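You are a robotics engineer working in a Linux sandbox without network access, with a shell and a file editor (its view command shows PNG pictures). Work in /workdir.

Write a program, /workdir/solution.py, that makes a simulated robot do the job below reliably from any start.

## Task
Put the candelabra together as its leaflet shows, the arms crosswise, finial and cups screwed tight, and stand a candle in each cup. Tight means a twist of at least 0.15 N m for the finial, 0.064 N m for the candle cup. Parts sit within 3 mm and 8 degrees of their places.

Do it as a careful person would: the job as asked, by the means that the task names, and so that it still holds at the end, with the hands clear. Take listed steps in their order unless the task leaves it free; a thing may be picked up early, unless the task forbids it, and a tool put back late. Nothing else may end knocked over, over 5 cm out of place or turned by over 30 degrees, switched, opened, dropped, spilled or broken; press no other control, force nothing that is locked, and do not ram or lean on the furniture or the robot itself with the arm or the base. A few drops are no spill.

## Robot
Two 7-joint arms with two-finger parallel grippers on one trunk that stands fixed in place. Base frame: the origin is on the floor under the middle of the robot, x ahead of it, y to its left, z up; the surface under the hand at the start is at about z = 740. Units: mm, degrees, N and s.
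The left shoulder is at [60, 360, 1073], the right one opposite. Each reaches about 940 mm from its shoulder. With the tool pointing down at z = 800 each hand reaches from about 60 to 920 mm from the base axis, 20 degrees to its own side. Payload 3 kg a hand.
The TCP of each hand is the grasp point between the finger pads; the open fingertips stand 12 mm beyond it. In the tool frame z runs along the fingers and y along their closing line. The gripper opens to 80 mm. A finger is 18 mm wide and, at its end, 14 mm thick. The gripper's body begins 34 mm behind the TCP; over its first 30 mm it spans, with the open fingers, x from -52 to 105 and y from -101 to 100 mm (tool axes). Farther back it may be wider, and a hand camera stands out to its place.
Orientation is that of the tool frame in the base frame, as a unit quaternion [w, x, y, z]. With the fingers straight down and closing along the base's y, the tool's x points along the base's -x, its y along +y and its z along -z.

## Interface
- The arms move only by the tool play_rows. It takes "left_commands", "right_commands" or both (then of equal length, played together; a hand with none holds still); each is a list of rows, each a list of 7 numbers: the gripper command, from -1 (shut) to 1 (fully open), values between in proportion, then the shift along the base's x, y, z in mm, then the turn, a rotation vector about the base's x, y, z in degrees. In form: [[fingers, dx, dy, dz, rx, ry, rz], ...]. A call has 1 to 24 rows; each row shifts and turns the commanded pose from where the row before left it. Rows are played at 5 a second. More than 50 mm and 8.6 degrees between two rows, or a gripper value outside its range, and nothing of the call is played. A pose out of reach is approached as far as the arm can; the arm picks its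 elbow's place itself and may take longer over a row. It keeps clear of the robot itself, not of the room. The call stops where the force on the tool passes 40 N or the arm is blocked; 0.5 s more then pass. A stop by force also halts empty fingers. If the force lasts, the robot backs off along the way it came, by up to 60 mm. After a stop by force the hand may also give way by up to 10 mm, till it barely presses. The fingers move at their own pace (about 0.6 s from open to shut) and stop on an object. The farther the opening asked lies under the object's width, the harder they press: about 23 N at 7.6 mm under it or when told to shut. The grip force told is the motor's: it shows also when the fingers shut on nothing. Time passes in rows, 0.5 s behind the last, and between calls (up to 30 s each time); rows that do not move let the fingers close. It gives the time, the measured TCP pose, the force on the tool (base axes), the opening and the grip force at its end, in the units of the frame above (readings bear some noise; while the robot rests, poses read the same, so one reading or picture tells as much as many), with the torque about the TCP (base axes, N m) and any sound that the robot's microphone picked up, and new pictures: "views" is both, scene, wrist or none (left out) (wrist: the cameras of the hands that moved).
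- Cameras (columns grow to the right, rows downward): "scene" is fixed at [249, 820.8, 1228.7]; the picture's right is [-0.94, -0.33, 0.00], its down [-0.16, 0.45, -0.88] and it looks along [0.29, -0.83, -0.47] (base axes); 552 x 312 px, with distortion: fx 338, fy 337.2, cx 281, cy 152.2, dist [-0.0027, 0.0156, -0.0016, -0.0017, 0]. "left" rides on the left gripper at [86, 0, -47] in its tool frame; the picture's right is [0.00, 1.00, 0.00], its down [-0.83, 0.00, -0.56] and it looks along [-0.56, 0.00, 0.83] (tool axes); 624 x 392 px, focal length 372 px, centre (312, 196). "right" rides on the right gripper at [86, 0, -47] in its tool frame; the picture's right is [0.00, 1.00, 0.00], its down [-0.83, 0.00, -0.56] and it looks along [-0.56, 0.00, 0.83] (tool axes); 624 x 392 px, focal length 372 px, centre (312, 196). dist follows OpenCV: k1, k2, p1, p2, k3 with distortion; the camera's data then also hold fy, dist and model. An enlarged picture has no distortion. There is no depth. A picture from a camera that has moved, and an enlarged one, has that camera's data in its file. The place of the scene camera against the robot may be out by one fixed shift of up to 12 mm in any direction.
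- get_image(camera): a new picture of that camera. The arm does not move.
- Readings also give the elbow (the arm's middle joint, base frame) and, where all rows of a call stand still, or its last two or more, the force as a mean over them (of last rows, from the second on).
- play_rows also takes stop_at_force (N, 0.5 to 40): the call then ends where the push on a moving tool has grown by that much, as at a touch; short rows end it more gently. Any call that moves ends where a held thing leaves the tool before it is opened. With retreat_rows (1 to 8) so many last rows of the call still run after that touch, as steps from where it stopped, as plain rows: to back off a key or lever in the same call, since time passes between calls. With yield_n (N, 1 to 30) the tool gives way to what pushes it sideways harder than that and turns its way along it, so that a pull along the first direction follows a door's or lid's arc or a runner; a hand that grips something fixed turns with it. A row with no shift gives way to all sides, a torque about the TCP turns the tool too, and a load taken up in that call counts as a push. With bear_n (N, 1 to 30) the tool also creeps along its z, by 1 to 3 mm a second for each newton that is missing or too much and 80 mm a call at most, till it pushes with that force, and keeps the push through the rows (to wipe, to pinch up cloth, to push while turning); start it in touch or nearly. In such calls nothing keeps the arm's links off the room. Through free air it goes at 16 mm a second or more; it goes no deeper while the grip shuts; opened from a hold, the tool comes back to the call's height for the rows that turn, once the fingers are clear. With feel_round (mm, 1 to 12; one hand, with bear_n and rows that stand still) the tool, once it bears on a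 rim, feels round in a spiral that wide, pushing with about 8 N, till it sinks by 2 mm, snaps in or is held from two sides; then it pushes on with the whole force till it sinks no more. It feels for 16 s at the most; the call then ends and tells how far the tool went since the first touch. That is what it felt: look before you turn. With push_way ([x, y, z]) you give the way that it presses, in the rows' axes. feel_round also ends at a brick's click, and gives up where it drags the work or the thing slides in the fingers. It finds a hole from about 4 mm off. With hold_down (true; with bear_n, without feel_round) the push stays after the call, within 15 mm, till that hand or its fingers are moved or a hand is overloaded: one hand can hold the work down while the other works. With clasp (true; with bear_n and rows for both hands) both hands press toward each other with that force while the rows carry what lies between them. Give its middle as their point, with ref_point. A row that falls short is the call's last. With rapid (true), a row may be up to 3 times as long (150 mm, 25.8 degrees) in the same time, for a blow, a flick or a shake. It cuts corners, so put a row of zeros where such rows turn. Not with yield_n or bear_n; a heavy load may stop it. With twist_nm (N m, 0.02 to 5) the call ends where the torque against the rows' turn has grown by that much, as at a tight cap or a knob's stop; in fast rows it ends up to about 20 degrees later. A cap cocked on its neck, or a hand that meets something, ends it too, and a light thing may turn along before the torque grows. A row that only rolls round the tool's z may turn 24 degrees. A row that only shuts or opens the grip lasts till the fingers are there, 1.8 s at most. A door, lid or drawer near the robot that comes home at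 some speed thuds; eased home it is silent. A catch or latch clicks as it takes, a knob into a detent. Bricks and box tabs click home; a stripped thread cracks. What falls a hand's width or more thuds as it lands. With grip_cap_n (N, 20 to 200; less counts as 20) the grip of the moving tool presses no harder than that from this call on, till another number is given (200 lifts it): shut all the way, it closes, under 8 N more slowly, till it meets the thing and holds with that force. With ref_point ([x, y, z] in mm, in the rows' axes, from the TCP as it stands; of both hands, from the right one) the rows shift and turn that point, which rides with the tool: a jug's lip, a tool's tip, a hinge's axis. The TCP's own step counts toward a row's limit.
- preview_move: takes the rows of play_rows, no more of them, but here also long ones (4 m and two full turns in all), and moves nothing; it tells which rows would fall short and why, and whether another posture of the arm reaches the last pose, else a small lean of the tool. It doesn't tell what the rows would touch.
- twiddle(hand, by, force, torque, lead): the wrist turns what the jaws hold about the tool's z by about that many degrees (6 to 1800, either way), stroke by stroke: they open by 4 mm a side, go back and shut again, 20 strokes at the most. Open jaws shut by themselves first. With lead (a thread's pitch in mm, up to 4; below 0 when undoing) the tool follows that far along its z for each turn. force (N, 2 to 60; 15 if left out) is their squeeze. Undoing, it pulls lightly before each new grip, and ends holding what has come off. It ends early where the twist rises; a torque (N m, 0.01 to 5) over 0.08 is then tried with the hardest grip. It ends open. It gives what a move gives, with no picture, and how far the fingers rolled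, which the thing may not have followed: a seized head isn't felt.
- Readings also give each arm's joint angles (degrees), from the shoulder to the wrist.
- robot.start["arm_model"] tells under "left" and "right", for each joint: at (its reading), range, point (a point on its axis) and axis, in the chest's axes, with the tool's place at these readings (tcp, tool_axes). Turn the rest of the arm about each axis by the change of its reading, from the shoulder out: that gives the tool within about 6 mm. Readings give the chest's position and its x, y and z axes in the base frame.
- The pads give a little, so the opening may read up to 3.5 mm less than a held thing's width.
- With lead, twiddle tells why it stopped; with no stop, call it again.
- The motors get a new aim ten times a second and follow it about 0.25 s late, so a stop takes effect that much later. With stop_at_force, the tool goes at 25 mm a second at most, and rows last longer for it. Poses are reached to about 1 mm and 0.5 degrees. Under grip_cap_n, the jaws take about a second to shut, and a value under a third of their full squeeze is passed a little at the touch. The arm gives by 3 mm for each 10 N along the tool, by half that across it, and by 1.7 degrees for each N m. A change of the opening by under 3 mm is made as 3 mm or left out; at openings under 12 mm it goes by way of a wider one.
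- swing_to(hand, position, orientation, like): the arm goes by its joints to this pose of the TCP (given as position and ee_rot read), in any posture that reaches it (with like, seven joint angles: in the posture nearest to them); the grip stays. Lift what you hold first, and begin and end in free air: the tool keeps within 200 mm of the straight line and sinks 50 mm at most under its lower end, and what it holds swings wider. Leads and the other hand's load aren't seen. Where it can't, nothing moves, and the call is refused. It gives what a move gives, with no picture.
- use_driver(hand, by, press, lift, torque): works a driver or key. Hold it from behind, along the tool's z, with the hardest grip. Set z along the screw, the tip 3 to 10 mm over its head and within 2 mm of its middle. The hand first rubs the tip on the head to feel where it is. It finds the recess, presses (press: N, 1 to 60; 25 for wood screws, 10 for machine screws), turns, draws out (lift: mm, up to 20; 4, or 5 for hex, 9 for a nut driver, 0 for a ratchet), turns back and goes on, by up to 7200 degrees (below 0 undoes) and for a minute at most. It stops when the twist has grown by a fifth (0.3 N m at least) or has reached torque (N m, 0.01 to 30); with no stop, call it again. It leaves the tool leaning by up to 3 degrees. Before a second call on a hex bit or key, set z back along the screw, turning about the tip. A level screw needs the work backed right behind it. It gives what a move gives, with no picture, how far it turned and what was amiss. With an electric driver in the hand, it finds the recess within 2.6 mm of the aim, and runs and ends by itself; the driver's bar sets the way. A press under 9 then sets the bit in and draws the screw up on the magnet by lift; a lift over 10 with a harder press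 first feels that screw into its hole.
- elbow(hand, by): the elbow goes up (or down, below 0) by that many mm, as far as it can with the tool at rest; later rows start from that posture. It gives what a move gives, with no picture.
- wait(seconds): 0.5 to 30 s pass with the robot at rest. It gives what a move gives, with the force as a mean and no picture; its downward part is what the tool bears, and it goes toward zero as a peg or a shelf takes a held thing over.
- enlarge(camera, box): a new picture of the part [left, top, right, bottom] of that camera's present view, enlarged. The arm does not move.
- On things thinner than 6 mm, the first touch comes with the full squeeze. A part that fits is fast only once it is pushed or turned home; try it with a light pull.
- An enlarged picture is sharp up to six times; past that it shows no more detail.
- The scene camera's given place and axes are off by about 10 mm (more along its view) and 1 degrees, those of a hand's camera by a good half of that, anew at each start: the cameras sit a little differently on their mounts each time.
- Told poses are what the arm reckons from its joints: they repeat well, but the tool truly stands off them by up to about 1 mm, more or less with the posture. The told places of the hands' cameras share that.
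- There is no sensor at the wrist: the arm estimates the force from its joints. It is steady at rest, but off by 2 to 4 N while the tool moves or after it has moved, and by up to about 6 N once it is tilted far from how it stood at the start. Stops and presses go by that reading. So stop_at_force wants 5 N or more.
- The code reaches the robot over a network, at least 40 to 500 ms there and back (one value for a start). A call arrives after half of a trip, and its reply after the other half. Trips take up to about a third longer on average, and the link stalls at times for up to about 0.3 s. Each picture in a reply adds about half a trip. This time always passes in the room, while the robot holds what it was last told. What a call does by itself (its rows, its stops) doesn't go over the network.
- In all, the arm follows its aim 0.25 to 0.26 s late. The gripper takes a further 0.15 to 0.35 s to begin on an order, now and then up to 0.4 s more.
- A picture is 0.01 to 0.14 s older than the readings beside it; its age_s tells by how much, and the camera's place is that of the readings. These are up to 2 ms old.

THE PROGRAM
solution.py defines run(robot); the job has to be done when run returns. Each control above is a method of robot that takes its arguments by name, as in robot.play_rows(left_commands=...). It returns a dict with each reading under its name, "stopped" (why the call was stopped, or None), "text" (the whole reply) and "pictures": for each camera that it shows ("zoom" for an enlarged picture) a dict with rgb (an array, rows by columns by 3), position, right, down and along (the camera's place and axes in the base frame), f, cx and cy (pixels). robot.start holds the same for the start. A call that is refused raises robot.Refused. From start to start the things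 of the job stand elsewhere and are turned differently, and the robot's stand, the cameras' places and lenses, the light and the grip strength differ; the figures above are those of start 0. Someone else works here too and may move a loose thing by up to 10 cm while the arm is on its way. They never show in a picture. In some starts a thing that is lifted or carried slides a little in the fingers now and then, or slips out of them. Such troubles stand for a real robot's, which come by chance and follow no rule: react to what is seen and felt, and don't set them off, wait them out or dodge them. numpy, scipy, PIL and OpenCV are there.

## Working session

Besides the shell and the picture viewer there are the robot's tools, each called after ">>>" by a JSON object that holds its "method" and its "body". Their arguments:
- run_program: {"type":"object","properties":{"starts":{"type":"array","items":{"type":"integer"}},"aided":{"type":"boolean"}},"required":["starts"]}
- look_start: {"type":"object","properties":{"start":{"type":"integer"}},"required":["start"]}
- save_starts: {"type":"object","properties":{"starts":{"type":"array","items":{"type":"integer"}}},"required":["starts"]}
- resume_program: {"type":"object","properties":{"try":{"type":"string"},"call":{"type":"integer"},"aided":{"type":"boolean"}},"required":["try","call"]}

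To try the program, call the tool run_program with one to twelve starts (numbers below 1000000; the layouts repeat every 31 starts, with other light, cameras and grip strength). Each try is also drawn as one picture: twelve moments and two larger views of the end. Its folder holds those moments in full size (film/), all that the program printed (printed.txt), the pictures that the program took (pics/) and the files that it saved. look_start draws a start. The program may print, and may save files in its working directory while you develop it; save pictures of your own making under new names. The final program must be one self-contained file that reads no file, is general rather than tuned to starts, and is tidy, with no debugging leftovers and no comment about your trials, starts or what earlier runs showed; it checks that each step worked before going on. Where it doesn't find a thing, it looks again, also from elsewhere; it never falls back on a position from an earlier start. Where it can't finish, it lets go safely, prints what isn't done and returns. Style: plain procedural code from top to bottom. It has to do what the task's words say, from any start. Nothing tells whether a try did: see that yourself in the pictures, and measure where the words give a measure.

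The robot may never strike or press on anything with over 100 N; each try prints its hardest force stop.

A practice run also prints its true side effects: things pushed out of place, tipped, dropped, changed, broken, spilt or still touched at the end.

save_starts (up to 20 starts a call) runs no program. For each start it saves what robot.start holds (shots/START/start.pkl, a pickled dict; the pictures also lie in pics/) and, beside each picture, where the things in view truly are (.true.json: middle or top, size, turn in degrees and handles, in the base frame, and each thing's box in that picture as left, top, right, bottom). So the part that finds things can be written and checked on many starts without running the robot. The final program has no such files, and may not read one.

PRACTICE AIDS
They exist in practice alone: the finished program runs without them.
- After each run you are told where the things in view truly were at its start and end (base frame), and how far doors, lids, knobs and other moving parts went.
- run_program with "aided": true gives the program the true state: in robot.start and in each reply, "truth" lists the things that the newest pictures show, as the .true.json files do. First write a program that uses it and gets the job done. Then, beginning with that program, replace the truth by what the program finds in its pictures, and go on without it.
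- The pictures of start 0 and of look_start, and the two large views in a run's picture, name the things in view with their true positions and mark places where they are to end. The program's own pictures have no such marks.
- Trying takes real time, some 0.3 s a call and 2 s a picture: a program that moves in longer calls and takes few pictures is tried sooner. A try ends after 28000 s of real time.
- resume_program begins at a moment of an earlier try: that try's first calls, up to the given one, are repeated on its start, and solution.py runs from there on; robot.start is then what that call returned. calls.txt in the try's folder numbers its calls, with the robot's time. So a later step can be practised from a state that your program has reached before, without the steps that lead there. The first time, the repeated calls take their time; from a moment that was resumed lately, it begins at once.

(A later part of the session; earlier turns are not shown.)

```bash
cd /workdir; cat src/f_plan.py
```

```text
# ---------------------------------------------------------------- keeping clear
# The hand is a set of spheres (x, y, z, radius). What it could hit is a set of upright prisms
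# (x, y, angle, half length, half width, rounding, top).

def spheres(radius, xs, ys, zs):
    points = block(xs, ys, zs)
    return np.column_stack([points, np.full(len(points), radius)])


BODY = np.vstack([spheres(10, (-14, 0, 14), np.linspace(-91, 91, 15), (-44,)),
                  spheres(27, (0,), np.linspace(-74, 74, 7), (-70,)),
                  spheres(10, (-14, 14), (-92, 92), (-62, -80)),
                  spheres(12, (0,), (-90, -65, 65, 90), (-104,)),
                  spheres(6, (-46, -34), (-13, 0, 13), (-53, -81)),
                  spheres(5, (94,), (-10, 0, 10), (-56,)), spheres(18, (91,), (0,), (-69,)),
                  spheres(5, (104,), (-10, 10), (-71,)), spheres(10, (65,), (0,), (-82,)),
                  spheres(24, (-47,), (-47, 47), (-122,)), spheres(48, (0,), (0,), (-140, -175, -210, -250))])


def wrist_spheres(hand, poses):
    """Wrist and forearm with the bulge on their inner side, also as a wandering elbow would swing them."""
    arm, along = posture(hand, poses), poses[:, :3, 2]
    swing = np.radians(22 + 90 * np.minimum(arm["sideways"], 0.45) * (arm["down"] < 0.6))[:, None]
    centres = []
    for angle in (-swing, 0, swing):
        offset = arm["offset"] * np.cos(angle) + np.cross(along, arm["offset"]) * np.sin(angle)
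        wrist = poses[:, :3, 3] - 207 * along - 88 * offset
        bulge = wrist - 75 * SIDE[hand] * np.cross(offset, along)
        centres += [wrist, (wrist + bulge) / 2, bulge, bulge - 90 * arm["lead"], wrist - 130 * arm["lead"] - 30 * UP]
    return np.stack(centres, 1), [56, 56, 56, 48, 60] * 3


def arm_spheres(hand, poses, opening, load=None):
    """The spheres of fingers, hand, wrist and a held thing (its kind and its pose in the tool) for each pose."""
    local = [spheres(4, (-5, 5), (side * (opening / 2 + 4), side * (opening / 2 + thick - 4)), (z,))
             for side in (-1, 1) for z, thick in ((8, 14), (-2, 15), (-12, 19), (-22, 25), (-30, 26))] + [BODY]
    if load is not None:
        corners = CORNERS["foot" if load[0] == "post" else load[0]][::5]
        points = apply(load[1], np.vstack([corners, corners * [0.55, 0.55, 1]]))
        local.append(np.column_stack([points, np.ones(len(points))]))
    local = np.vstack(local)
    centres = np.einsum("nij,sj->nsi", poses[:, :3, :3], local[:, :3]) + poses[:, None, :3, 3]
    wrist, radii = wrist_spheres(hand, poses)
    return np.concatenate([centres, wrist], 1), np.concatenate([local[:, 3], radii])


def prisms_of(kind, pose):
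    if kind == "leaflet":
        pieces = [block((0.46 * low, 195), (-212, 212), (low + 14,)) for low in range(0, 266, 14)]
    else:
        pieces = SHAPE[kind]
    rows = []
    for piece in pieces:
        points = apply(pose, piece).astype(np.float32)
        centre, radius = cv2.minEnclosingCircle(points[:, :2].copy())
        box_centre, (length, width), angle = cv2.minAreaRect(points[:, :2].copy())
        if np.pi * radius ** 2 < length * width:
            rows.append((*centre, 0, 0, 0, radius, points[:, 2].max()))
        else:
            rows.append((*box_centre, angle, length / 2, width / 2, 0, points[:, 2].max()))
    return rows


def obstacles(without=(), planned=()):
    """The wall at the table's right, whatever stands beyond its left edge, and the things on it."""
    table = state["table"]
    rows = [(600, table["right"] - 496, 0, 900, 500, 0, 3000), (1150, table["left"] + 520, 0, 400, 500, 0, 1300),
            (600, table["left"] + 520, 0, 900, 500, 0, TABLE + 20)]
    skipped = [id(thing) for thing in [*without, *state["held"].values()]]
    skipped += [id(thing) for thing in things_of("foot") if id(thing.get("on")) in skipped]
    for thing in [*state["things"], *planned]:
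        if id(thing) not in skipped:
            rows += prisms_of(thing["kind"], thing["pose"])
            if thing.get("lost"):
                rows.append((*thing["pose"][:2, 3], 0, 0, 0, 170, TABLE + 185))
    return np.array(rows, float)


def side_gaps(points, prisms):
    """The level distance from each point to each prism."""
    dx, dy = points[..., 0, None] - prisms[:, 0], points[..., 1, None] - prisms[:, 1]
    cos, sin = np.cos(np.radians(prisms[:, 2])), np.sin(np.radians(prisms[:, 2]))
    along = np.maximum(np.abs(dx * cos + dy * sin) - prisms[:, 3], 0)
    across = np.maximum(np.abs(dy * cos - dx * sin) - prisms[:, 4], 0)
    return np.maximum(np.hypot(along, across) - prisms[:, 5], 0)


def near(prisms, pose):
    return prisms[side_gaps(pose[:3, 3], prisms) < (240 if pose[2, 2] < -0.99 else 480)]


def clearance(hand, poses, opening, prisms):
    """For each tool pose, how far hand and wrist stay from the prisms and the table, up to 12."""
    result = []
    for pose, centres, radii in ((pose, *arm_spheres(hand, pose[None], opening)) for pose in poses):
        close = near(prisms, pose)
        gaps = np.hypot(side_gaps(centres[0], close), np.maximum(centres[0, :, 2, None] - close[:, 6], 0))
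        floor = centres[0, :, 2] - TABLE + np.where(radii == 4, 10.5, 4.0)
        result.append(min(np.min(np.minimum(gaps.min(1, initial=99), floor) - radii), 12.0))
    return np.array(result)


def lowest_heights(hand, poses, opening, load, prisms, margin):
    """For each tool pose, the least height at which it keeps the margin from everything, and from a stray part."""
    centres, radii = arm_spheres(hand, poses, opening, load)
    heights = []
    for pose, points in zip(poses, centres):
        close = near(prisms, pose)
        room = (radii[:, None] + margin) ** 2 - side_gaps(points, close) ** 2
        lifts = np.where(room > 0, close[:, 6] + np.sqrt(np.abs(room)) - points[:, 2, None], -np.inf)
        heights.append(pose[2, 3] + max(lifts.max(initial=-np.inf), np.max(TABLE + HEIGHT["candle"] + margin + radii - points[:, 2])))
    return np.array(heights)


def held_load(hand):
    thing = state["held"].get(hand)
    return thing and (thing["kind"], thing["grip"])


def detours(hand, start, goal):
    """Lists of stops from start to goal: straight, or with the turning done at one spot.

    Turning a slanted tool sends the elbow wandering, so that comes last and at a price.
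    """
    half_way = (start[:3, 3] + goal[:3, 3]) / 2
    spots = (half_way, start[:3, 3], goal[:3, 3], [560, 230 * SIDE[hand], half_way[2]], [600, 0, half_way[2]])

    def turning(first, last):
        return [[start, make_pose(spot, first), make_pose(spot, last), goal] for spot in spots]

    plain = [[start, goal]] + turning(start[:3, :3], goal[:3, :3])
    if max(start[2, 2], goal[2, 2]) < -0.99:
        return [(0, stops) for stops in plain]
    price = 2 * abs(tool_angles(hand, start)[0] - tool_angles(hand, goal)[0])
    upright = turning(tool_axes(tool_yaw(start)), tool_axes(tool_yaw(goal)))
    return sorted([(price, stops) for stops in plain] + [(40, stops) for stops in upright], key=lambda entry: entry[0])


def route(hand, start, goal, opening, load):
    """Tool poses from start to goal that rise over what is in the way, or None.

    They strain the arm little more, and come no nearer to a wall, than start or goal do.
    """
    prisms, ends = obstacles(), np.array([start, goal])
    centres, radii = arm_spheres(hand, ends, opening, load)
    gaps = np.min(side_gaps(centres, prisms) - radii[:, None], (0, 1))
    prisms[:, 5] += np.minimum(gaps - 24, 0) * (prisms[:, 6] > 1250)
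    easy = max(1.1, strain(hand, ends).max() + 0.05)
    best_cost, best = np.inf, None
    for price, stops in detours(hand, start, goal):
        poses = np.array([start] + [pose for a, b in zip(stops, stops[1:]) for pose in between(hand, a, b, 16, 4)])
        heights = np.maximum(lowest_heights(hand, poses, opening, load, prisms, 18), min(start[2, 3], goal[2, 3]))
        heights = ndimage.maximum_filter1d(heights, 3, mode="nearest")
        steps = np.arange(len(poses))
        tops = np.concatenate([heights, [start[2, 3], goal[2, 3]]])
        heights = np.max(tops - 12.0 * np.abs(steps[:, None] - np.concatenate([steps, steps[[0, -1]]])), 1)
        poses[:, 2, 3] = np.minimum(np.maximum.accumulate(heights), np.maximum.accumulate(heights[::-1])[::-1])
        rise, effort = heights.max() - max(start[2, 3], goal[2, 3]), strain(hand, poses).max()
        cost = price + rise + 2 * len(poses) + 1000 * max(effort - easy, 0)
        if heights.max() < 1200 and effort < easy + 0.15 and cost < best_cost:
            best_cost, best = cost, poses
            if rise < 130 and effort < easy:
                break
    if best is None:
        return None
    path = list(best[2:-1:2]) + [best[-1]]
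    if best[0][2, 3] > start[2, 3] + 1:
        path = between(hand, start, best[0]) + [best[0]] + path
    if best[-1][2, 3] > goal[2, 3] + 1:
        path = path + [best[-1]] + between(hand, best[-1], goal)
    return path + [goal] * (not np.allclose(path[-1], goal))


def accessible(hand, pose, opening):
    """Whether the empty hand can get from its rest to the start of this grasp, and so also away from it."""
    return route(hand, PARK[hand], backed(pose, HOVER), opening, None) is not None


def travel(hand, goal, opening=None):
    """Takes the tool to the goal, after the other hand has gone out of the way."""
    if goal is not PARK[hand] and not parked(OTHER[hand]):
        travel(OTHER[hand], PARK[OTHER[hand]], None if OTHER[hand] in state["held"] else 80)
    opening = state["opening"][hand] if opening is None else opening
    width, start = max(opening, reading(hand, "grip_width")), state["aim"][hand]
    for stops in ([start, goal], [start, PARK[hand], goal]):
        paths = [route(hand, a, b, width, held_load(hand)) for a, b in zip(stops, stops[1:])]
        if all(paths):
            state["opening"][hand] = opening
            raise_elbow(hand)
            for path in paths:
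                follow(hand, path)
            return
    raise Setback(f"the {hand} hand finds no free way")


def parked(hand):
    return np.allclose(state["aim"][hand], PARK[hand], atol=5)


def lifted_clear(hand, pose, opening, margin=15.0):
    """The tool pose, raised as far as it takes to stand free."""
    height = lowest_heights(hand, pose[None], opening, held_load(hand), obstacles(), margin)[0]
    return shifted(pose, UP * max(height - pose[2, 3], 0))


# ---------------------------------------------------------------- choosing grasps and places

# For each kind: the width that the fingers take, and the TCP's height on its axis when it is
# taken from above and when it is taken at a slant or lying.
GRASP = {"post": (10, 115, 115), "bell cover": (27, 39, 35), "long arm": (28, 14, 14), "bead": (38, 25, 20),
         "short arm": (28, 14, 14), "collar": (31, 13.5, 13.5), "finial": (26.6, 32, 28.5), "cup": (44, 35, 29),
         "candle": (36, 37, 31)}
SEAT = {"bell cover": 20, "long arm": 56, "bead": 70, "short arm": 106, "collar": 120, "finial": 132}
CUP_FLOOR = 17.0
HOVER = 60.0
PITCHES = (0, 15, 30, 38, 45, -15, -30, -38, -45, -52, -60)


def things_of(kind):
    return [thing for thing in state["things"] if thing["kind"] == kind]


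def loose_things():
    return [thing for thing in state["things"] if not thing["fixed"]]


def finished(site):
    """The whole candelabra on a foot that stands at site, in the order of building."""
    parts = [("foot", site), ("post", site)]
    parts += [(kind, site @ make_pose(UP * seat, turn(UP * 90 * (kind == "short arm")))) for kind, seat in SEAT.items()]
    cups = [pose @ make_pose([end * SPAN[kind], 0, DISH_TOP]) for kind, pose in parts if kind in SPAN for end in (1, -1)]
    parts += [("cup", pose) for pose in cups] + [("candle", shifted(pose, UP * CUP_FLOOR)) for pose in cups]
    return [{"kind": kind, "pose": pose} for kind, pose in parts]


def footprint(kind, pose):
    """Centres of discs that cover a thing from above, and their radius."""
    if kind in SPAN:
        return apply(pose, block(np.linspace(-1, 1, 5) * SPAN[kind], (0,), (0,))), 22.0
    return middle(kind, pose)[None], RADIUS["foot" if kind == "post" else kind] + 8.0 * (tilt(pose) > 45)


def in_the_way(site):
    """The loose things that would be hard to take once the parts before them stand at site."""
    prisms, crowding = [], []
    for part in finished(site):
        prisms += prisms_of(part["kind"], part["pose"])
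        for thing in things_of(part["kind"]):
            centres, radius = footprint(thing["kind"], thing["pose"])
            gaps = side_gaps(centres, np.array(prisms)) - radius
            tall = np.array(prisms)[:, 6] > TABLE + 45
            if part["kind"] in SEAT:
                tall[-len(SHAPE[part["kind"]]):] = False
            middle_gap = gaps[len(gaps) // 2, tall].min(initial=99)
            if not thing["fixed"] and (gaps[:, :1].min() < 12 or gaps[:, tall].min(initial=99) < 12 or middle_gap < 55):
                crowding += [] if among(thing, crowding) else [thing]
    return crowding


def screened(site, far):
    """How many of the far things, each given with its grasps, would be out of reach behind what is built at site."""
    parts, count = finished(site), 0
    for kind, grasps in far:
        before = parts[:max(i for i, part in enumerate(parts) if part["kind"] == kind)]
        prisms = np.array([row for part in before for row in prisms_of(part["kind"], part["pose"])])
        count += not any(clearance(hand, [pose], opening, prisms)[0] > 11 for hand, pose, opening in grasps)
    return count


def choose_site():
    """Where the foot is to stand: in reach of both hands, with as little shifting of things as may be."""
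    post = things_of("post")[0]["pose"]
    far = [(thing["kind"], good_grasps(thing, PITCHES, without=things_of("post"))) for thing in loose_things()
           if not good_grasps(thing, (0,), without=state["things"])]
    here = make_pose(post[:3, 3], turn(UP * wrap(heading(post[:3, 0]), 90)))
    leaflet = np.array([row for thing in things_of("leaflet") for row in prisms_of("leaflet", thing["pose"])]).reshape(-1, 7)
    choices = []
    for site in [here] + [make_pose([x, y, TABLE]) for x in range(490, 641, 30) for y in range(-120, 121, 30)]:
        studs = np.array([part["pose"][:3, 3] for part in finished(site) if part["kind"] == "cup"])
        tools = np.array([make_pose(stud + UP * rise, tool_axes(0)) for stud in studs for rise in (35, 130)])
        handy = max(strain(hand, tools).max() for hand in HANDS) < 0.4 and abs(site[1, 3]) < 130
        if handy and side_gaps(studs, leaflet).min(initial=999) > 90 and on_table(site[:3, 3], 80):
            distance = np.linalg.norm(site[:3, 3] - post[:3, 3])
            choices.append((1.5 * (site is not here) + len(in_the_way(site)) + 4 * screened(site, far) + distance / 400, site))
    return min(choices, key=lambda choice: choice[0], default=(0, here))[1]


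def grasp_poses(thing, pitches):
    """Tool poses that take the thing by its sides, each with a measure of how awkward it is."""
    kind, pose = thing["kind"], thing["pose"]
    upright, lying = tilt(pose) < 20, 20 <= tilt(pose) < 160
    if kind in SPAN:
        yaws = [(heading(pose[:3, 0]) + flip + skew, abs(skew) / 3) for flip in (0, 180) for skew in (-14, 0, 14)]
    elif kind == "post":
        yaws = [(heading(pose[:3, 0]) + flip, 0) for flip in range(0, 360, 90)]
    elif lying:
        yaws = [(heading(pose[:3, 2]) + flip, 0) for flip in (0, 180)]
    else:
        yaws = [(yaw, 0) for yaw in range(0, 360, 10)]
    result = []
    for pitch in pitches:
        point = apply(pose, UP * GRASP[kind][1 if upright and pitch == 0 else 2]) if upright or lying else middle(kind, pose)
        point[2] = max(point[2], TABLE + 1.5 + 12 * np.cos(np.radians(pitch)) + 9 * np.sin(np.radians(abs(pitch))))
        result += [(make_pose(point, tool_axes(yaw, pitch)), cost + abs(pitch) / 5) for yaw, cost in yaws]
        if upright and kind in ("cup", "candle") and abs(pitch) == 45:
            point = apply(pose, UP * GRASP[kind][1])
            result += [(make_pose(point - 9.5 * np.sign(pitch) * way(yaw), tool_axes(yaw, pitch)), 25) for yaw, _ in yaws]
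    return result


def alike(pose, other, mm=4.0):
    return np.linalg.norm(pose[:3, 3] - other[:3, 3]) < mm and np.abs(pose[:3, :3] - other[:3, :3]).max() < 0.2


def good_grasps(thing, pitches, hands=HANDS, without=()):
    """The grasps that are in reach and clear, the best first, as (hand, tool pose, opening)."""
    prisms, ranked = obstacles(without), []
    poses, costs = map(np.array, zip(*grasp_poses(thing, pitches)))
    for hand in hands:
        present = tool_angles(hand, state["aim"][hand])[0]
        efforts = np.maximum(strain(hand, poses), strain(hand, np.array([backed(pose, HOVER) for pose in poses])))
        for pose, cost, effort in zip(poses, costs, efforts):
            if effort > 1 or any(alike(pose, failed) for failed in state["failed"]):
                continue
            cost += 4 * effort + abs(tool_angles(hand, pose)[0] - present) / 120
            cost += np.linalg.norm(pose[:3, 3] - state["aim"][hand][:3, 3]) / 400 - SIDE[hand] * pose[1, 3] / 200
            for spare in (24, 12):
                opening = GRASP[thing["kind"]][0] + spare
                clear = clearance(hand, [pose, backed(pose, 25), backed(pose, HOVER)], opening, prisms).min()
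                if clear > 3:
                    ranked.append((cost - clear, hand, pose, opening))
                if clear > 6:
                    break
    return [entry[1:] for entry in sorted(ranked, key=lambda entry: entry[0])]


def righting(thing, grasp):
    """The turn that stands a thing up in this grasp, or lays it down if it is on its head."""
    axis = thing["pose"][:3, 2]
    if tilt(thing["pose"]) > 160:
        return turn(90 * unit(np.cross(grasp[:3, 2], -UP)))
    lean = SAFE_LEAN.get(thing["kind"], 0) * (tilt(thing["pose"]) > 45)
    return turn(unit(np.cross(axis, UP)) * (tilt(thing["pose"]) - lean))


def set_down_pose(hand, thing, grasp, opening, rotation, site):
    """The best pose for the thing on the table, turned by rotation and about the vertical, or None.

    The foot goes to the site; anything else goes where it is easy to take while the site is built on.
    """
    kind, grip = thing["kind"], inverse(grasp) @ thing["pose"]
    start = middle(kind, thing["pose"])
    if kind == "post":
        prisms, spots = obstacles([thing]), site[None, :3, 3]
        yaws = heading(site[:3, 0]) - heading(thing["pose"][:3, 0]) + np.arange(0, 360, 90)
    else:
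        prisms, spots = obstacles([thing], finished(site)), block(range(380, 721, 20), range(-480, 481, 20), (0,))
        spots, yaws = spots[[on_table(spot, 70) for spot in spots]], range(0, 360, 30)
    tall = prisms[:, 6] > TABLE + 52
    choices = []
    for yaw in yaws:
        axes = turn(UP * yaw) @ rotation @ thing["pose"][:3, :3]
        poses = np.repeat(grounded(kind, make_pose(-axes[:, 2] * HEIGHT[kind] / 2, axes))[None], len(spots), 0)
        centres, radius = footprint(kind, poses[0])
        poses[:, :2, 3] += spots[:, :2]
        tools = poses @ inverse(grip)
        gaps = side_gaps(centres + spots[:, None], prisms).min(1) - radius
        room = np.minimum(np.min(gaps - 35 * tall, 1), 35)
        if tilt(poses[0]) > 45:
            nexts = np.array([make_pose([*spot[:2], TABLE + 17], tool_axes(heading(axes[:, 2]) + 180, 30)) for spot in spots])
        else:
            upright = tool_axes(tool_yaw(tools[0]))
            nexts = np.array([make_pose([*spot[:2], TABLE + GRASP[kind][1]], upright) for spot in spots])
        raised = tools + make_pose(UP * 70) - np.eye(4)
        effort = np.max([strain(hand, group) for group in (tools, raised, nexts)], 0)
        cost = 4 * effort - room / 3 + np.linalg.norm((spots - start)[:, :2], axis=1) / 60 + abs(wrap(yaw)) / 90
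        inside = np.min(centres[:, 0]) + spots[:, 0] > state["table"]["front"] + 40
        usable = (effort < 0.9) & ((kind == "post") | (room > 10) & inside)
        for other, pose in state["awkward"]:
            if other == kind != "post" and angle_between(pose[:3, 2], axes[:, 2]) < 20:
                usable &= np.linalg.norm((spots - middle(kind, pose))[:, :2], axis=1) > 35
        choices += zip(cost[usable], poses[usable], tools[usable], nexts[usable])
    for _, pose, tool, following in sorted(choices, key=lambda choice: choice[0])[:600]:
        checked = np.array([tool, backed(tool, HOVER), following, backed(following, HOVER)])
        if strain(hand, checked).max() < 1 and clearance(hand, checked, opening, prisms).min() > 7:
            if (route(hand, shifted(grasp, UP * 30), shifted(tool, UP * 62), opening, (kind, grip))
                    and accessible(hand, tool, opening) and accessible(hand, following, opening)):
                return pose
    return None


def plan_shift(thing, site):
    """How to bring a thing to a better place, upright if one move can do it: (hand, grasp, opening, pose)."""
    grasps = good_grasps(thing, PITCHES)
    for stand_up in (True, False):
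        for hand, grasp, opening in grasps:
            rotation = righting(thing, grasp) if stand_up else np.eye(3)
            helps = not stand_up or (rotation @ thing["pose"][:3, 2])[2] > -0.9
            if helps and (rotation @ grasp[:3, 2])[2] < -0.45 and accessible(hand, grasp, opening):
                pose = set_down_pose(hand, thing, grasp, opening, rotation, site)
                if pose is not None:
                    return hand, grasp, opening, pose
    return None


def drag_grasps(thing):
    """Ways to hold an arm by a stud, or a toppled part however it lies, as (tool pose, width)."""
    kind, pose = thing["kind"], thing["pose"]
    if kind in SPAN:
        studs = apply(pose, block((-SPAN[kind], SPAN[kind]), (0,), (28.5,)))
        return [(make_pose(stud, tool_axes(yaw)), 6.0) for stud in studs for yaw in range(0, 360, 15)]
    point, grasps = middle(kind, pose), []
    point[2] = max(point[2], TABLE + 17)
    for axes in (tool_axes(yaw, pitch) for pitch in (0, 45, -30, -45, -60) for yaw in range(0, 360, 15) if tilt(pose) > 20):
        across = (apply(pose, CORNERS[kind]) - point) @ axes[:, 1]
        grasps.append((make_pose(point + axes[:, 1] * (across.min() + across.max()) / 2, axes), np.ptp(across)))
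    return grasps


def plan_drag(thing):
    """How to slide a thing to where it can be taken: (hand, grasp, width, step), or None."""
    kind, pose = thing["kind"], thing["pose"]
    prisms = obstacles([thing])
    low = obstacles([thing] + [part for part in state["things"] if part.get("on") and part["kind"] != "foot"])

    def awkwardness(hand, grasp, width, steps):
        poses = np.array([backed(shifted(grasp, step), back) for step in steps for back in (0, HOVER)])
        effort = strain(hand, poses).max()
        clear = clearance(hand, poses, width + 12, prisms).min() if effort < 1 else 0
        skew = 0 if kind in SPAN else abs(wrap(tool_yaw(grasp) - heading(pose[:3, 2]), 90))
        return 4 * effort - clear + skew / 10 + (1 + grasp[2, 2]) * 10 if clear > 5 else np.inf

    grasps = [(hand, grasp, width) for grasp, width in drag_grasps(thing) for hand in HANDS
              if not any(alike(grasp, failed) for failed in state["failed"]) and awkwardness(hand, grasp, width, [0]) < np.inf]
    centres, radius = footprint(kind, pose)
    for step in (length * way(angle) for length in (35, 60, 100, 150) for angle in range(0, 360, 30) if grasps):
        swept = centres + step * np.linspace(0.5, 1, 4)[:, None, None]
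        thing["pose"] = shifted(pose, step)
        helps = (side_gaps(swept, low).min() > radius and on_table(swept[-1].mean(0), 40)
                 and good_grasps(thing, (0,) if kind not in SPAN else (0, 30, -30)))
        thing["pose"] = pose
        costs = [awkwardness(*grasp, [0, step / 2, step]) for grasp in grasps] if helps else [np.inf]
        if min(costs) < np.inf:
            return *grasps[np.argmin(costs)], step
    return None
```

```bash
cd /workdir; cat src/h_act.py src/i_job.py
```

```text
# ---------------------------------------------------------------- taking and setting down

def approach(hand, grasp, opening):
    """Takes the open hand to the start of a grasp. Returns the views of the thing on the way.

    The camera of a hand that slants forward looks too flatly to tell depth, so it first looks from higher up.
    """
    yaw, pitch, _ = tool_angles(hand, grasp)
    lookout = lifted_clear(hand, make_pose(backed(grasp, 130)[:3, 3], tool_axes(yaw, pitch / 3)), opening)
    views = []
    for pose in [lookout] * (pitch > 20 and strain(hand, lookout[None])[0] < 1) + [backed(grasp, HOVER)]:
        travel(hand, pose, opening)
        views.append(look(hand))
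    return views


def take(hand, thing, grasp, opening, least, most):
    """Shuts the fingers on a thing on the table, after a close look at it. Returns the tool's pose.

    The fingers are to stop between least and most. A grasp that fails by itself isn't tried again.
    """
    kind, before, planned = thing["kind"], thing["pose"], grasp
    state["failed"].append(planned)
    views = approach(hand, grasp, opening)
    state["failed"].pop()
    slack = table_slack(kind, before)
    if not (confirm(views, thing, [1, 1] + slack[2:], 0.7) or confirm(views, thing, slack)):
        lose(thing)
        raise Setback(f"the {kind} is not where it was seen")
    if kind == "candle" and thing.get("toppled") and not confirm_wick(views[0], thing):
        raise Setback("the candle's wick is at its other end")
    grasp = thing["pose"] @ inverse(before) @ grasp
    if not alike(grasp, planned, 6):
        raise Setback(f"the {kind} has moved")
    state["failed"].append(planned)
    settle(hand, backed(grasp, HOVER - 10))
    if feel(hand, (HOVER - 10) * grasp[:3, 2], 4) > 2.5:
        raise Setback(f"the hand met something on its way to the {kind}")
    tool = measured(hand)
    felt = set_fingers(hand, 0)
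    trace("width", kind, hand, felt, reading(hand, "gripper_force"), tool_angles(hand, tool))
    if not least < felt < most:
        raise Setback(f"the fingers missed the {kind}")
    state["failed"].pop()
    return tool


def pick(hand, thing, grasp, opening):
    """Takes a thing from the table and lifts it a little. The fingers centre it, and square up an arm."""
    width = GRASP[thing["kind"]][0]
    tool = take(hand, thing, grasp, opening, width - 5.5, width + 2.5)
    if thing["kind"] in SPAN:
        skew = wrap(tool_yaw(tool) - heading(thing["pose"][:3, 0]), 180)
        update(thing, thing["pose"] @ make_pose(0, turn(UP * skew)))
    grip = inverse(tool) @ thing["pose"]
    along = grip[:3, 2] @ -grip[:3, 3]
    thing["grip"] = shifted(grip, [0, -(grip[1, 3] + along * grip[1, 2]), 0])
    state["held"][hand] = thing
    glide(hand, shifted(state["aim"][hand], UP * 30), 10)


def let_go(hand, opening):
    """Opens the fingers and draws the hand back along them."""
    state["held"].pop(hand, None)
    set_fingers(hand, opening)
    glide(hand, backed(state["aim"][hand], HOVER), 15)


def set_down(hand, thing, pose, opening):
    """Lowers the held thing till it touches the table at that pose, and lets go."""
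    travel(hand, shifted(pose @ inverse(thing["grip"]), UP * 62))
    confirm_grip(look(hand), thing)
    glide(hand, shifted(pose @ inverse(thing["grip"]), UP * 60))
    left = feel(hand, -UP * 48, 5)
    left = left + 12 if left > 2.5 else feel(hand, -UP * 15, 1.5, 6) - 3
    trace("set down", thing["kind"], left)
    if left > 16:
        raise Setback(f"something is in the way of the {thing['kind']}")
    update(thing, settled(thing["kind"], shifted(pose, (measured(hand) @ thing["grip"] - pose)[:3, 3])))
    let_go(hand, opening)
    if angle_between(pose[:3, 2], thing["pose"][:3, 2]) > 10:
        lose(thing)
        look_near(hand)


def make_room(thing, site):
    """Slides a thing that the hand can't get at into the open, or else takes a neighbour away."""
    plan = plan_drag(thing)
    if plan is not None:
        hand, grasp, width, step = plan
        trace("drag", thing["kind"], hand, grasp, step)
        take(hand, thing, grasp, width + 12, width / 4 - 1, width + 2.5)
        update(thing, shifted(thing["pose"], step * (1 - feel(hand, step, 4, 10) / np.linalg.norm(step))))
        let_go(hand, width + 12)
        lose(thing)
        look_near(hand)
        return
    distances = [(np.linalg.norm(other["pose"][:2, 3] - thing["pose"][:2, 3]), other) for other in loose_things()]
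    for distance, other in sorted(distances, key=lambda entry: entry[0]):
        if other is not thing and distance < 220 and shift(other, site):
            return
    raise Setback(f"there is no way to take the {thing['kind']}")


def shift(thing, site):
    """Brings a thing to a better place on the table. Tells whether the hand could get at it."""
    state["awkward"].append((thing["kind"], thing["pose"]))
    plan = plan_shift(thing, site)
    if plan is not None:
        hand, grasp, opening, pose = plan
        trace("shift", thing["kind"], hand, thing["pose"], pose)
        pick(hand, thing, grasp, opening)
        set_down(hand, thing, pose, opening)
    return plan is not None


def fetch(kind, hands):
    """Takes a part of that kind from above, after bringing it in or standing it up if need be."""
    site = things_of("post")[0]["pose"]
    for _ in range(8):
        parts = [thing for thing in things_of(kind) if not thing["fixed"]]
        if not parts:
            raise Setback(f"the {kind} is not found")
        parts.sort(key=lambda thing: np.linalg.norm(thing["pose"][:2, 3] - site[:2, 3]))
        for thing in parts:
            for hand, grasp, opening in good_grasps(thing, (0,), hands) if tilt(thing["pose"]) < 20 else ():
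                pick(hand, thing, grasp, opening)
                return hand, thing
        if not any(shift(thing, site) for thing in parts):
            make_room(parts[0], site)
    raise Setback(f"the {kind} can't be taken from above")


# ---------------------------------------------------------------- putting parts on

# For each threaded part: how high it rests on its stud before it is turned, the twist (N m) that
# ends the turning, the twist that is then felt with shut fingers, and the push down meanwhile.
THREAD = {"finial": (6.0, 0.2, 0.27, 2.5), "cup": (3.0, 0.14, 0.2, 0.0)}
PITCH = 1.0
PROBES = sorted(((1.3 * (i + j / 2), 1.126 * j) for i in range(-2, 3) for j in range(-2, 3) if abs(i + j) < 3),
                key=lambda probe: np.hypot(probe[0], 1.2 * probe[1]))


def turning_room(hand, kind, target, without):
    """The widest range of yaws, as (highest, lowest), through which the open hand can turn over a part at the target."""
    point = apply(target, UP * GRASP[kind][1])
    about = heading(point - SHOULDER[hand]) + WRIST_MIDDLE[hand]
    yaws = about + np.arange(-155.0, 156.0, 5)
    poses = np.array([make_pose(point, tool_axes(yaw)) for yaw in yaws])
    free = strain(hand, poses) < 0.9
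    if kind != "finial":
        free &= clearance(hand, poses, GRASP[kind][0] + 21, obstacles(without)) > 5
    labels, count = ndimage.label(free)
    if not count:
        return 0.0, 0.0
    widest = yaws[labels == np.argmax(np.bincount(labels)[1:]) + 1]
    return widest[-1], widest[0]


def placing_poses(hand, kind, grip, target):
    """The tool poses in reach that hold a part at the target, the handiest first."""
    yaws = (0, 180) if kind in SPAN else range(0, 360, 10)
    poses = np.array([target @ make_pose(0, turn(UP * yaw)) @ inverse(grip) for yaw in yaws])
    angles = np.array([tool_angles(hand, pose)[0] for pose in poses])
    effort = np.maximum(strain(hand, poses), strain(hand, np.array([shifted(pose, UP * 100) for pose in poses])))
    cost = 8 * effort + np.abs(angles - tool_angles(hand, state["aim"][hand])[0]) / 90
    if kind in ("cup", "candle"):
        inward = heading(things_of("post")[0]["pose"][:3, 3] - target[:3, 3])
        cost += np.abs(wrap(angles - inward)) / 20 - clearance(hand, poses, GRASP[kind][0] + 14, obstacles())
    return [poses[i] for i in np.argsort(cost) if effort[i] < 1.1]


def able_hands(kind, target):
    """The hands that can put a part on at the target, and turn it there if it has a thread."""
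    grip = inverse(make_pose(UP * GRASP[kind][1], tool_axes(0)))
    hands = [hand for hand in HANDS if placing_poses(hand, kind, grip, target)
             and (kind not in THREAD or np.subtract(*turning_room(hand, kind, target, ())) >= 35)]
    if not hands:
        raise Setback(f"the place of the {kind} is out of reach")
    return hands


def aim_at(hand, thing, base, offset, entry):
    """Looks at the base and the held thing from two sides. Returns the tool pose that seats the thing."""
    poses = placing_poses(hand, thing["kind"], thing["grip"], base["pose"] @ offset)
    if not poses:
        raise Setback(f"the place of the {thing['kind']} is out of reach")
    tool, views = poses[0], []
    spin = heading((inverse(base["pose"] @ offset) @ tool @ thing["grip"])[:3, 0])
    sides = [lifted_clear(hand, shifted(tool, UP * (entry + 35) + 65 * side * tool[:3, 1]), reading(hand, "grip_width"))
             for side in (1, -1)]
    for pose in sorted(sides, key=lambda pose: np.linalg.norm(pose[:3, 3] - state["aim"][hand][:3, 3])):
        travel(hand, pose if strain(hand, pose[None])[0] < 1.1 else shifted(tool, UP * (entry + 70)))
        views.append(look(hand))
    slid = confirm_grip(views[1], thing)
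    slid = confirm_grip(views[0], thing) if slid is None else slid
    keep("aim", views)
    if (slid is None or slid > 8) and thing.get("regrips", 0) < 2:
        thing["regrips"] = thing.get("regrips", 0) + 1
        raise Setback(f"the {thing['kind']} has slid in the fingers")
    confirm_stack(views)
    if base["kind"] != "post":
        confirm(views, base, [0.5, 0.5, 0, 0, 0, 1.0 * (base["kind"] in SPAN)])
    return base["pose"] @ offset @ make_pose(0, turn(UP * spin)) @ inverse(thing["grip"])


def put_on(hand, thing, base, offset):
    """Lowers the held thing over its post or stud, or into its cup, feeling for the way in."""
    kind = thing["kind"]
    entry = HEIGHT[base["kind"]] - offset[2, 3]
    seated = aim_at(hand, thing, base, offset, entry)
    travel(hand, shifted(seated, UP * (entry + 22)))
    thing.update(pose=base["pose"] @ offset, on=base, place=offset, fixed=True)
    lowest, enough = (THREAD[kind][0] - 1 if kind in THREAD else -1.0), 3.0
    if base["kind"] == "post":
        lowest = max(lowest, base["pose"][2, 3] + HEIGHT["post"] - 31 - seated[2, 3])
    if kind == "candle":
        enough = entry - 6
    above = entry + 16
    glide(hand, shifted(seated, UP * above))
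    for count, probe in enumerate(PROBES):
        settle(hand, shifted(seated, seated[:3, :2] @ probe + UP * above))
        left = feel(hand, UP * (lowest - above), 1.2 if kind in ("cup", "candle") else 2.0, 6)
        if left > enough and count % 6 == 0:
            depth = thing["grip"][2, 3]
            confirm_grip(look(hand), thing)
            left -= thing["grip"][2, 3] - depth
            lowest += thing["grip"][2, 3] - depth
        trace("put on", kind, np.array(probe), "left", left, "above seat", lowest + left, reading(hand, "ft_force"))
        if left <= enough:
            return
        above = measured(hand)[2, 3] - seated[2, 3] + 4
        glide(hand, shifted(state["aim"][hand], UP * 4), 5)
    feel(hand, UP * (entry + 22 - above), 5)
    thing.update(on=None, fixed=False)
    raise Setback(f"the {kind} does not go on")


def feel_tight(hand, kind, yaw):
    """Grips a part hard and turns it on by small steps. Tells whether it has resisted with enough twist."""
    _, _, twist, push = THREAD[kind]
    point = state["aim"][hand][:3, 3]
    glide(hand, make_pose(point, tool_axes(yaw + 4)))
    glide(hand, make_pose(point, tool_axes(yaw)))
    set_fingers(hand, 0)
    point = point - UP * push
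    play(hand, [make_pose(point, tool_axes(yaw))] * 2)
    idle = reading(hand, "ft_torque")[2]
    for angle in np.cumsum(np.linspace(1.0, 3.0, 18 if kind == "finial" else 8)):
        play(hand, [make_pose(point, tool_axes(yaw - angle))] * 2)
        trace("   snug", angle, reading(hand, "ft_torque")[2] - idle, reading(hand, "ft_force"), reading(hand, "grip_width"))
        if reading(hand, "ft_torque")[2] - idle > twist:
            return True
    set_fingers(hand, GRASP[kind][0] + 12)
    return False


def screw(hand, thing, axis):
    """Turns a part that sits on its stud till it is tight. axis is a point on the stud's axis."""
    kind = thing["kind"]
    rest, twist = THREAD[kind][:2]
    highest, lowest = turning_room(hand, kind, thing["pose"], (thing,))
    height, turned, stops = thing["pose"][2, 3] + GRASP[kind][1] + rest, thing.get("turned", 0.0), 0
    needed = 360 * rest / PITCH
    trace("screw", kind, hand, highest, lowest)
    while not thing.get("tight"):
        if turned > 1.7 * needed or highest - lowest < 25:
            raise Setback(f"the {kind} does not get tight")
        state["opening"][hand] = GRASP[kind][0] + 12
        glide(hand, make_pose([*axis[:2], height - min(turned, needed) / 360 * PITCH], tool_axes(highest)))
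        reply = note(state["robot"].twiddle(hand=hand, by=float(highest - lowest), lead=PITCH, torque=twist))
        state["aim"][hand] = measured(hand)
        thing["turned"] = turned = turned + reply["fingers rolled"]
        stops = stops + 1 if reply["stopped"] else 0
        if reply["stopped"]:
            trace("   twiddle", turned, reply["stopped"], tool_angles(hand, measured(hand)))
            if "twist" not in reply["stopped"] and "too hard" not in reply["stopped"]:
                raise Setback(f"turning the {kind}: {reply['stopped']}")
            state["opening"][hand] = GRASP[kind][0] + 12
            thing["tight"] = feel_tight(hand, kind, min(highest - 5, (highest + lowest) / 2 + 10)) or stops == 3


def covered(view, thing):
    """Whether a thing that isn't brass hides the brass that it sits on."""
    points = apply(thing["pose"], ring(7.0, 5.0 if thing["kind"] == "bead" else 28.0))
    return np.mean(brassiness(sample(view["rgb"], project(view, camera_pose(view), points)[None])) > 0.2) < 0.3


def height_over_seat(view, thing):
    """How far above its seat a part sits, or None if the view doesn't show it there."""
    if thing["kind"] in MATERIAL:
        return 0.0 if covered(view, thing) else None
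    seat = thing["on"]["pose"] @ thing["place"]
    guesses = [shifted(seat, UP * rise) for rise in range(0, 70 if thing["on"]["kind"] == "post" else 1, 8)]
    pose = best_fit([view], thing, guesses, [0.2, 0.2, 5, 0, 0, 4 * (thing["kind"] in SPAN)], (8,))
    return None if pose is None else pose[2, 3] - seat[2, 3]


def inspect(hand, thing):
    """Looks at a part that was put on, from a second side if need be. Returns its height over its seat."""
    views = []
    for attempt in range(3):
        if attempt or np.linalg.norm(state["aim"][hand][:2, 3] - thing["pose"][:2, 3]) > 10:
            yaw = heading(thing["pose"][:3, 3] - SHOULDER[hand]) + WRIST_MIDDLE[hand] + 70 * (attempt - 1)
            travel(hand, lifted_clear(hand, make_pose(thing["pose"][:3, 3] + UP * 120, tool_axes(yaw)), 60), 60)
        views.append(look(hand))
        keep("seat", views)
        base, thing["on"] = thing["on"], None
        try:
            confirm_stack(views)
        finally:
            thing.update(on=base, pose=base["pose"] @ thing["place"])
        rise = height_over_seat(views[-1], thing)
        trace("seated", thing["kind"], rise)
        if rise is not None and rise < 2.5 + (thing["kind"] in THREAD and not thing.get("tight")) * 7:
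            break
    thing["doubtful"] = rise is None
    if rise is None:
        raise Setback(f"the {thing['kind']} is not in its place")
    return rise


def mount(kind, base, offset):
    """Puts a part of that kind in its place on the base, and checks it. Returns the part."""
    target = base["pose"] @ offset
    thing = next((part for part in things_of(kind) if part.get("on") is base and np.allclose(part["place"], offset)), None)
    if thing is not None and thing.get("done"):
        return thing
    hands = able_hands(kind, target) if thing is None else [min(HANDS, key=lambda hand: -SIDE[hand] * target[1, 3])]
    if thing is None:
        hand, thing = fetch(kind, hands)
        put_on(hand, thing, base, offset)
        axis = (measured(hand) @ thing["grip"])[:3, 3]
        state["held"].pop(hand)
        set_fingers(hand, GRASP[kind][0] + 12)
    else:
        hand = hands[0]
        inspect(hand, thing)
        axis = thing["pose"][:3, 3]
        if kind in THREAD and not thing.get("tight"):
            hand = max(HANDS, key=lambda hand: np.subtract(*turning_room(hand, kind, thing["pose"], (thing,))))
            grasp = make_pose(axis + UP * (GRASP[kind][1] + THREAD[kind][0]), tool_axes(np.mean(turning_room(hand, kind, thing["pose"], (thing,)))))
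            travel(hand, backed(grasp, HOVER), GRASP[kind][0] + 14)
            if feel(hand, -UP * HOVER, 4) > 2.5:
                raise Setback(f"the hand met something on its way to the {kind}")
    if kind in THREAD and not thing.get("tight"):
        checkpoint("screw")
        screw(hand, thing, axis)
    let_go(hand, GRASP[kind][0] + 12)
    if inspect(hand, thing) > 2.5:
        raise Setback(f"the {kind} sits too high")
    thing["done"] = True
    return thing


# ---------------------------------------------------------------- the job

def free_hand(hand):
    """Gets a hand out of wherever it is: it keeps hold of a loose part and lets go of anything else."""
    thing = state["held"].get(hand)
    loose = thing is not None and (thing["kind"] == "post" or not thing["fixed"])
    if loose and abs(reading(hand, "grip_width") - GRASP[thing["kind"]][0]) < 7:
        feel(hand, UP * 30, 5, 15)
        return
    if thing is not None:
        state["held"].pop(hand)
        lose(thing)
    if state["opening"][hand] == 0:
        set_fingers(hand, min(reading(hand, "grip_width") + 14, 80))
    if state["aim"][hand][2, 3] < (1000 if state["aim"][hand][2, 2] < -0.99 else TABLE + 50):
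        feel(hand, -HOVER * state["aim"][hand][:3, 2], 5, 15)


def put_aside(hand):
    """Sets what the hand holds down on a free spot."""
    thing = state["held"][hand]
    site = choose_site() if thing["kind"] == "post" else things_of("post")[0]["pose"]
    grasp, opening = state["aim"][hand], GRASP[thing["kind"]][0] + 20
    update(thing, grasp @ thing["grip"])
    if tilt(thing["pose"]) > 20 and thing["kind"] in TILTS and (righting(thing, grasp) @ grasp[:3, 2])[2] > -0.45:
        rotation = turn(unit(np.cross(thing["pose"][:3, 2], UP)) * (tilt(thing["pose"]) - 90))
    else:
        rotation = righting(thing, grasp)
    pose = set_down_pose(hand, thing, grasp, opening, rotation, site)
    if pose is None:
        raise Setback(f"there is no free spot for the {thing['kind']}")
    set_down(hand, thing, pose, opening)


def recover():
    """After a setback: frees the hands, looks where things are now, and sets down what is held."""
    busy = [hand for hand in HANDS if not parked(hand)]
    for hand in busy:
        free_hand(hand)
    if things_of("post"):
        look_near(busy[0] if busy else HANDS[0])
        for hand in list(state["held"]):
            put_aside(hand)
        look_everywhere()


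def persist(step, *arguments):
    """Does a step, looking again and trying anew after each setback."""
    for attempt in range(10):
        try:
            if attempt:
                recover()
            return step(*arguments)
        except Setback as setback:
            print(f"setback: {setback}")
            last = setback
    raise last


def begin():
    """Stands the foot where both hands can work on it, and puts the first part on."""
    post = things_of("post")[0]
    if len(riders(post)) == 1:
        site = choose_site()
        trace("site", site)
        for _ in range(20):
            due = in_the_way(site) + [post] * int(np.linalg.norm(site[:2, 3] - post["pose"][:2, 3]) > 15)
            if not due:
                break
            if not shift(due[0], site):
                make_room(due[0], site)
        align_cameras()
        checkpoint("site")
    mount("bell cover", post, make_pose(UP * SEAT["bell cover"]))


def build():
    persist(begin)
    post = things_of("post")[0]
    for kind, seat in SEAT.items():
        persist(mount, kind, post, make_pose(UP * seat, turn(UP * 90 * (kind == "short arm"))))
        checkpoint(kind)
    cups = []
    for kind in SPAN:
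        for end in (1, -1):
            cups.append(persist(mount, "cup", things_of(kind)[0], make_pose([end * SPAN[kind], 0, DISH_TOP])))
            checkpoint("cup")
    for cup in cups:
        persist(mount, "candle", cup, make_pose(UP * CUP_FLOOR))
    checkpoint("end")


def undone():
    """The parts that are not known to be in place."""
    counts = {kind: count - sum(thing.get("done", False) for thing in things_of(kind)) for kind, count in COUNT.items()}
    return ", ".join(f"{count} x {kind}" for kind, count in counts.items() if count and kind != "foot")


def retire(hand):
    """Sets down what the hand still holds, and takes it clear of the table."""
    try:
        if not parked(hand):
            free_hand(hand)
        if hand in state["held"]:
            put_aside(hand)
        travel(hand, PARK[hand], 80)
    except Setback as setback:
        print(f"the {hand} hand has stopped: {setback}")


def run(robot):
    state.clear()
    state.update(robot=robot, reply=robot.start, model=robot.start["arm_model"], things=[], held={}, gain={}, doubt=9.0,
                 mount={}, failed=[], awkward=[], opening={hand: 80 for hand in HANDS})
    state["aim"] = {hand: measured(hand) for hand in HANDS}
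    for hand in HANDS:
        make_view(hand, robot.start["pictures"][hand])
    try:
        persist(survey)
        build()
        print("the candelabra is complete")
    except Setback as setback:
        print(f"not finished, as {setback}; not in place: {undone()}")
    for hand in HANDS if things_of("post") else ():
        retire(hand)
```

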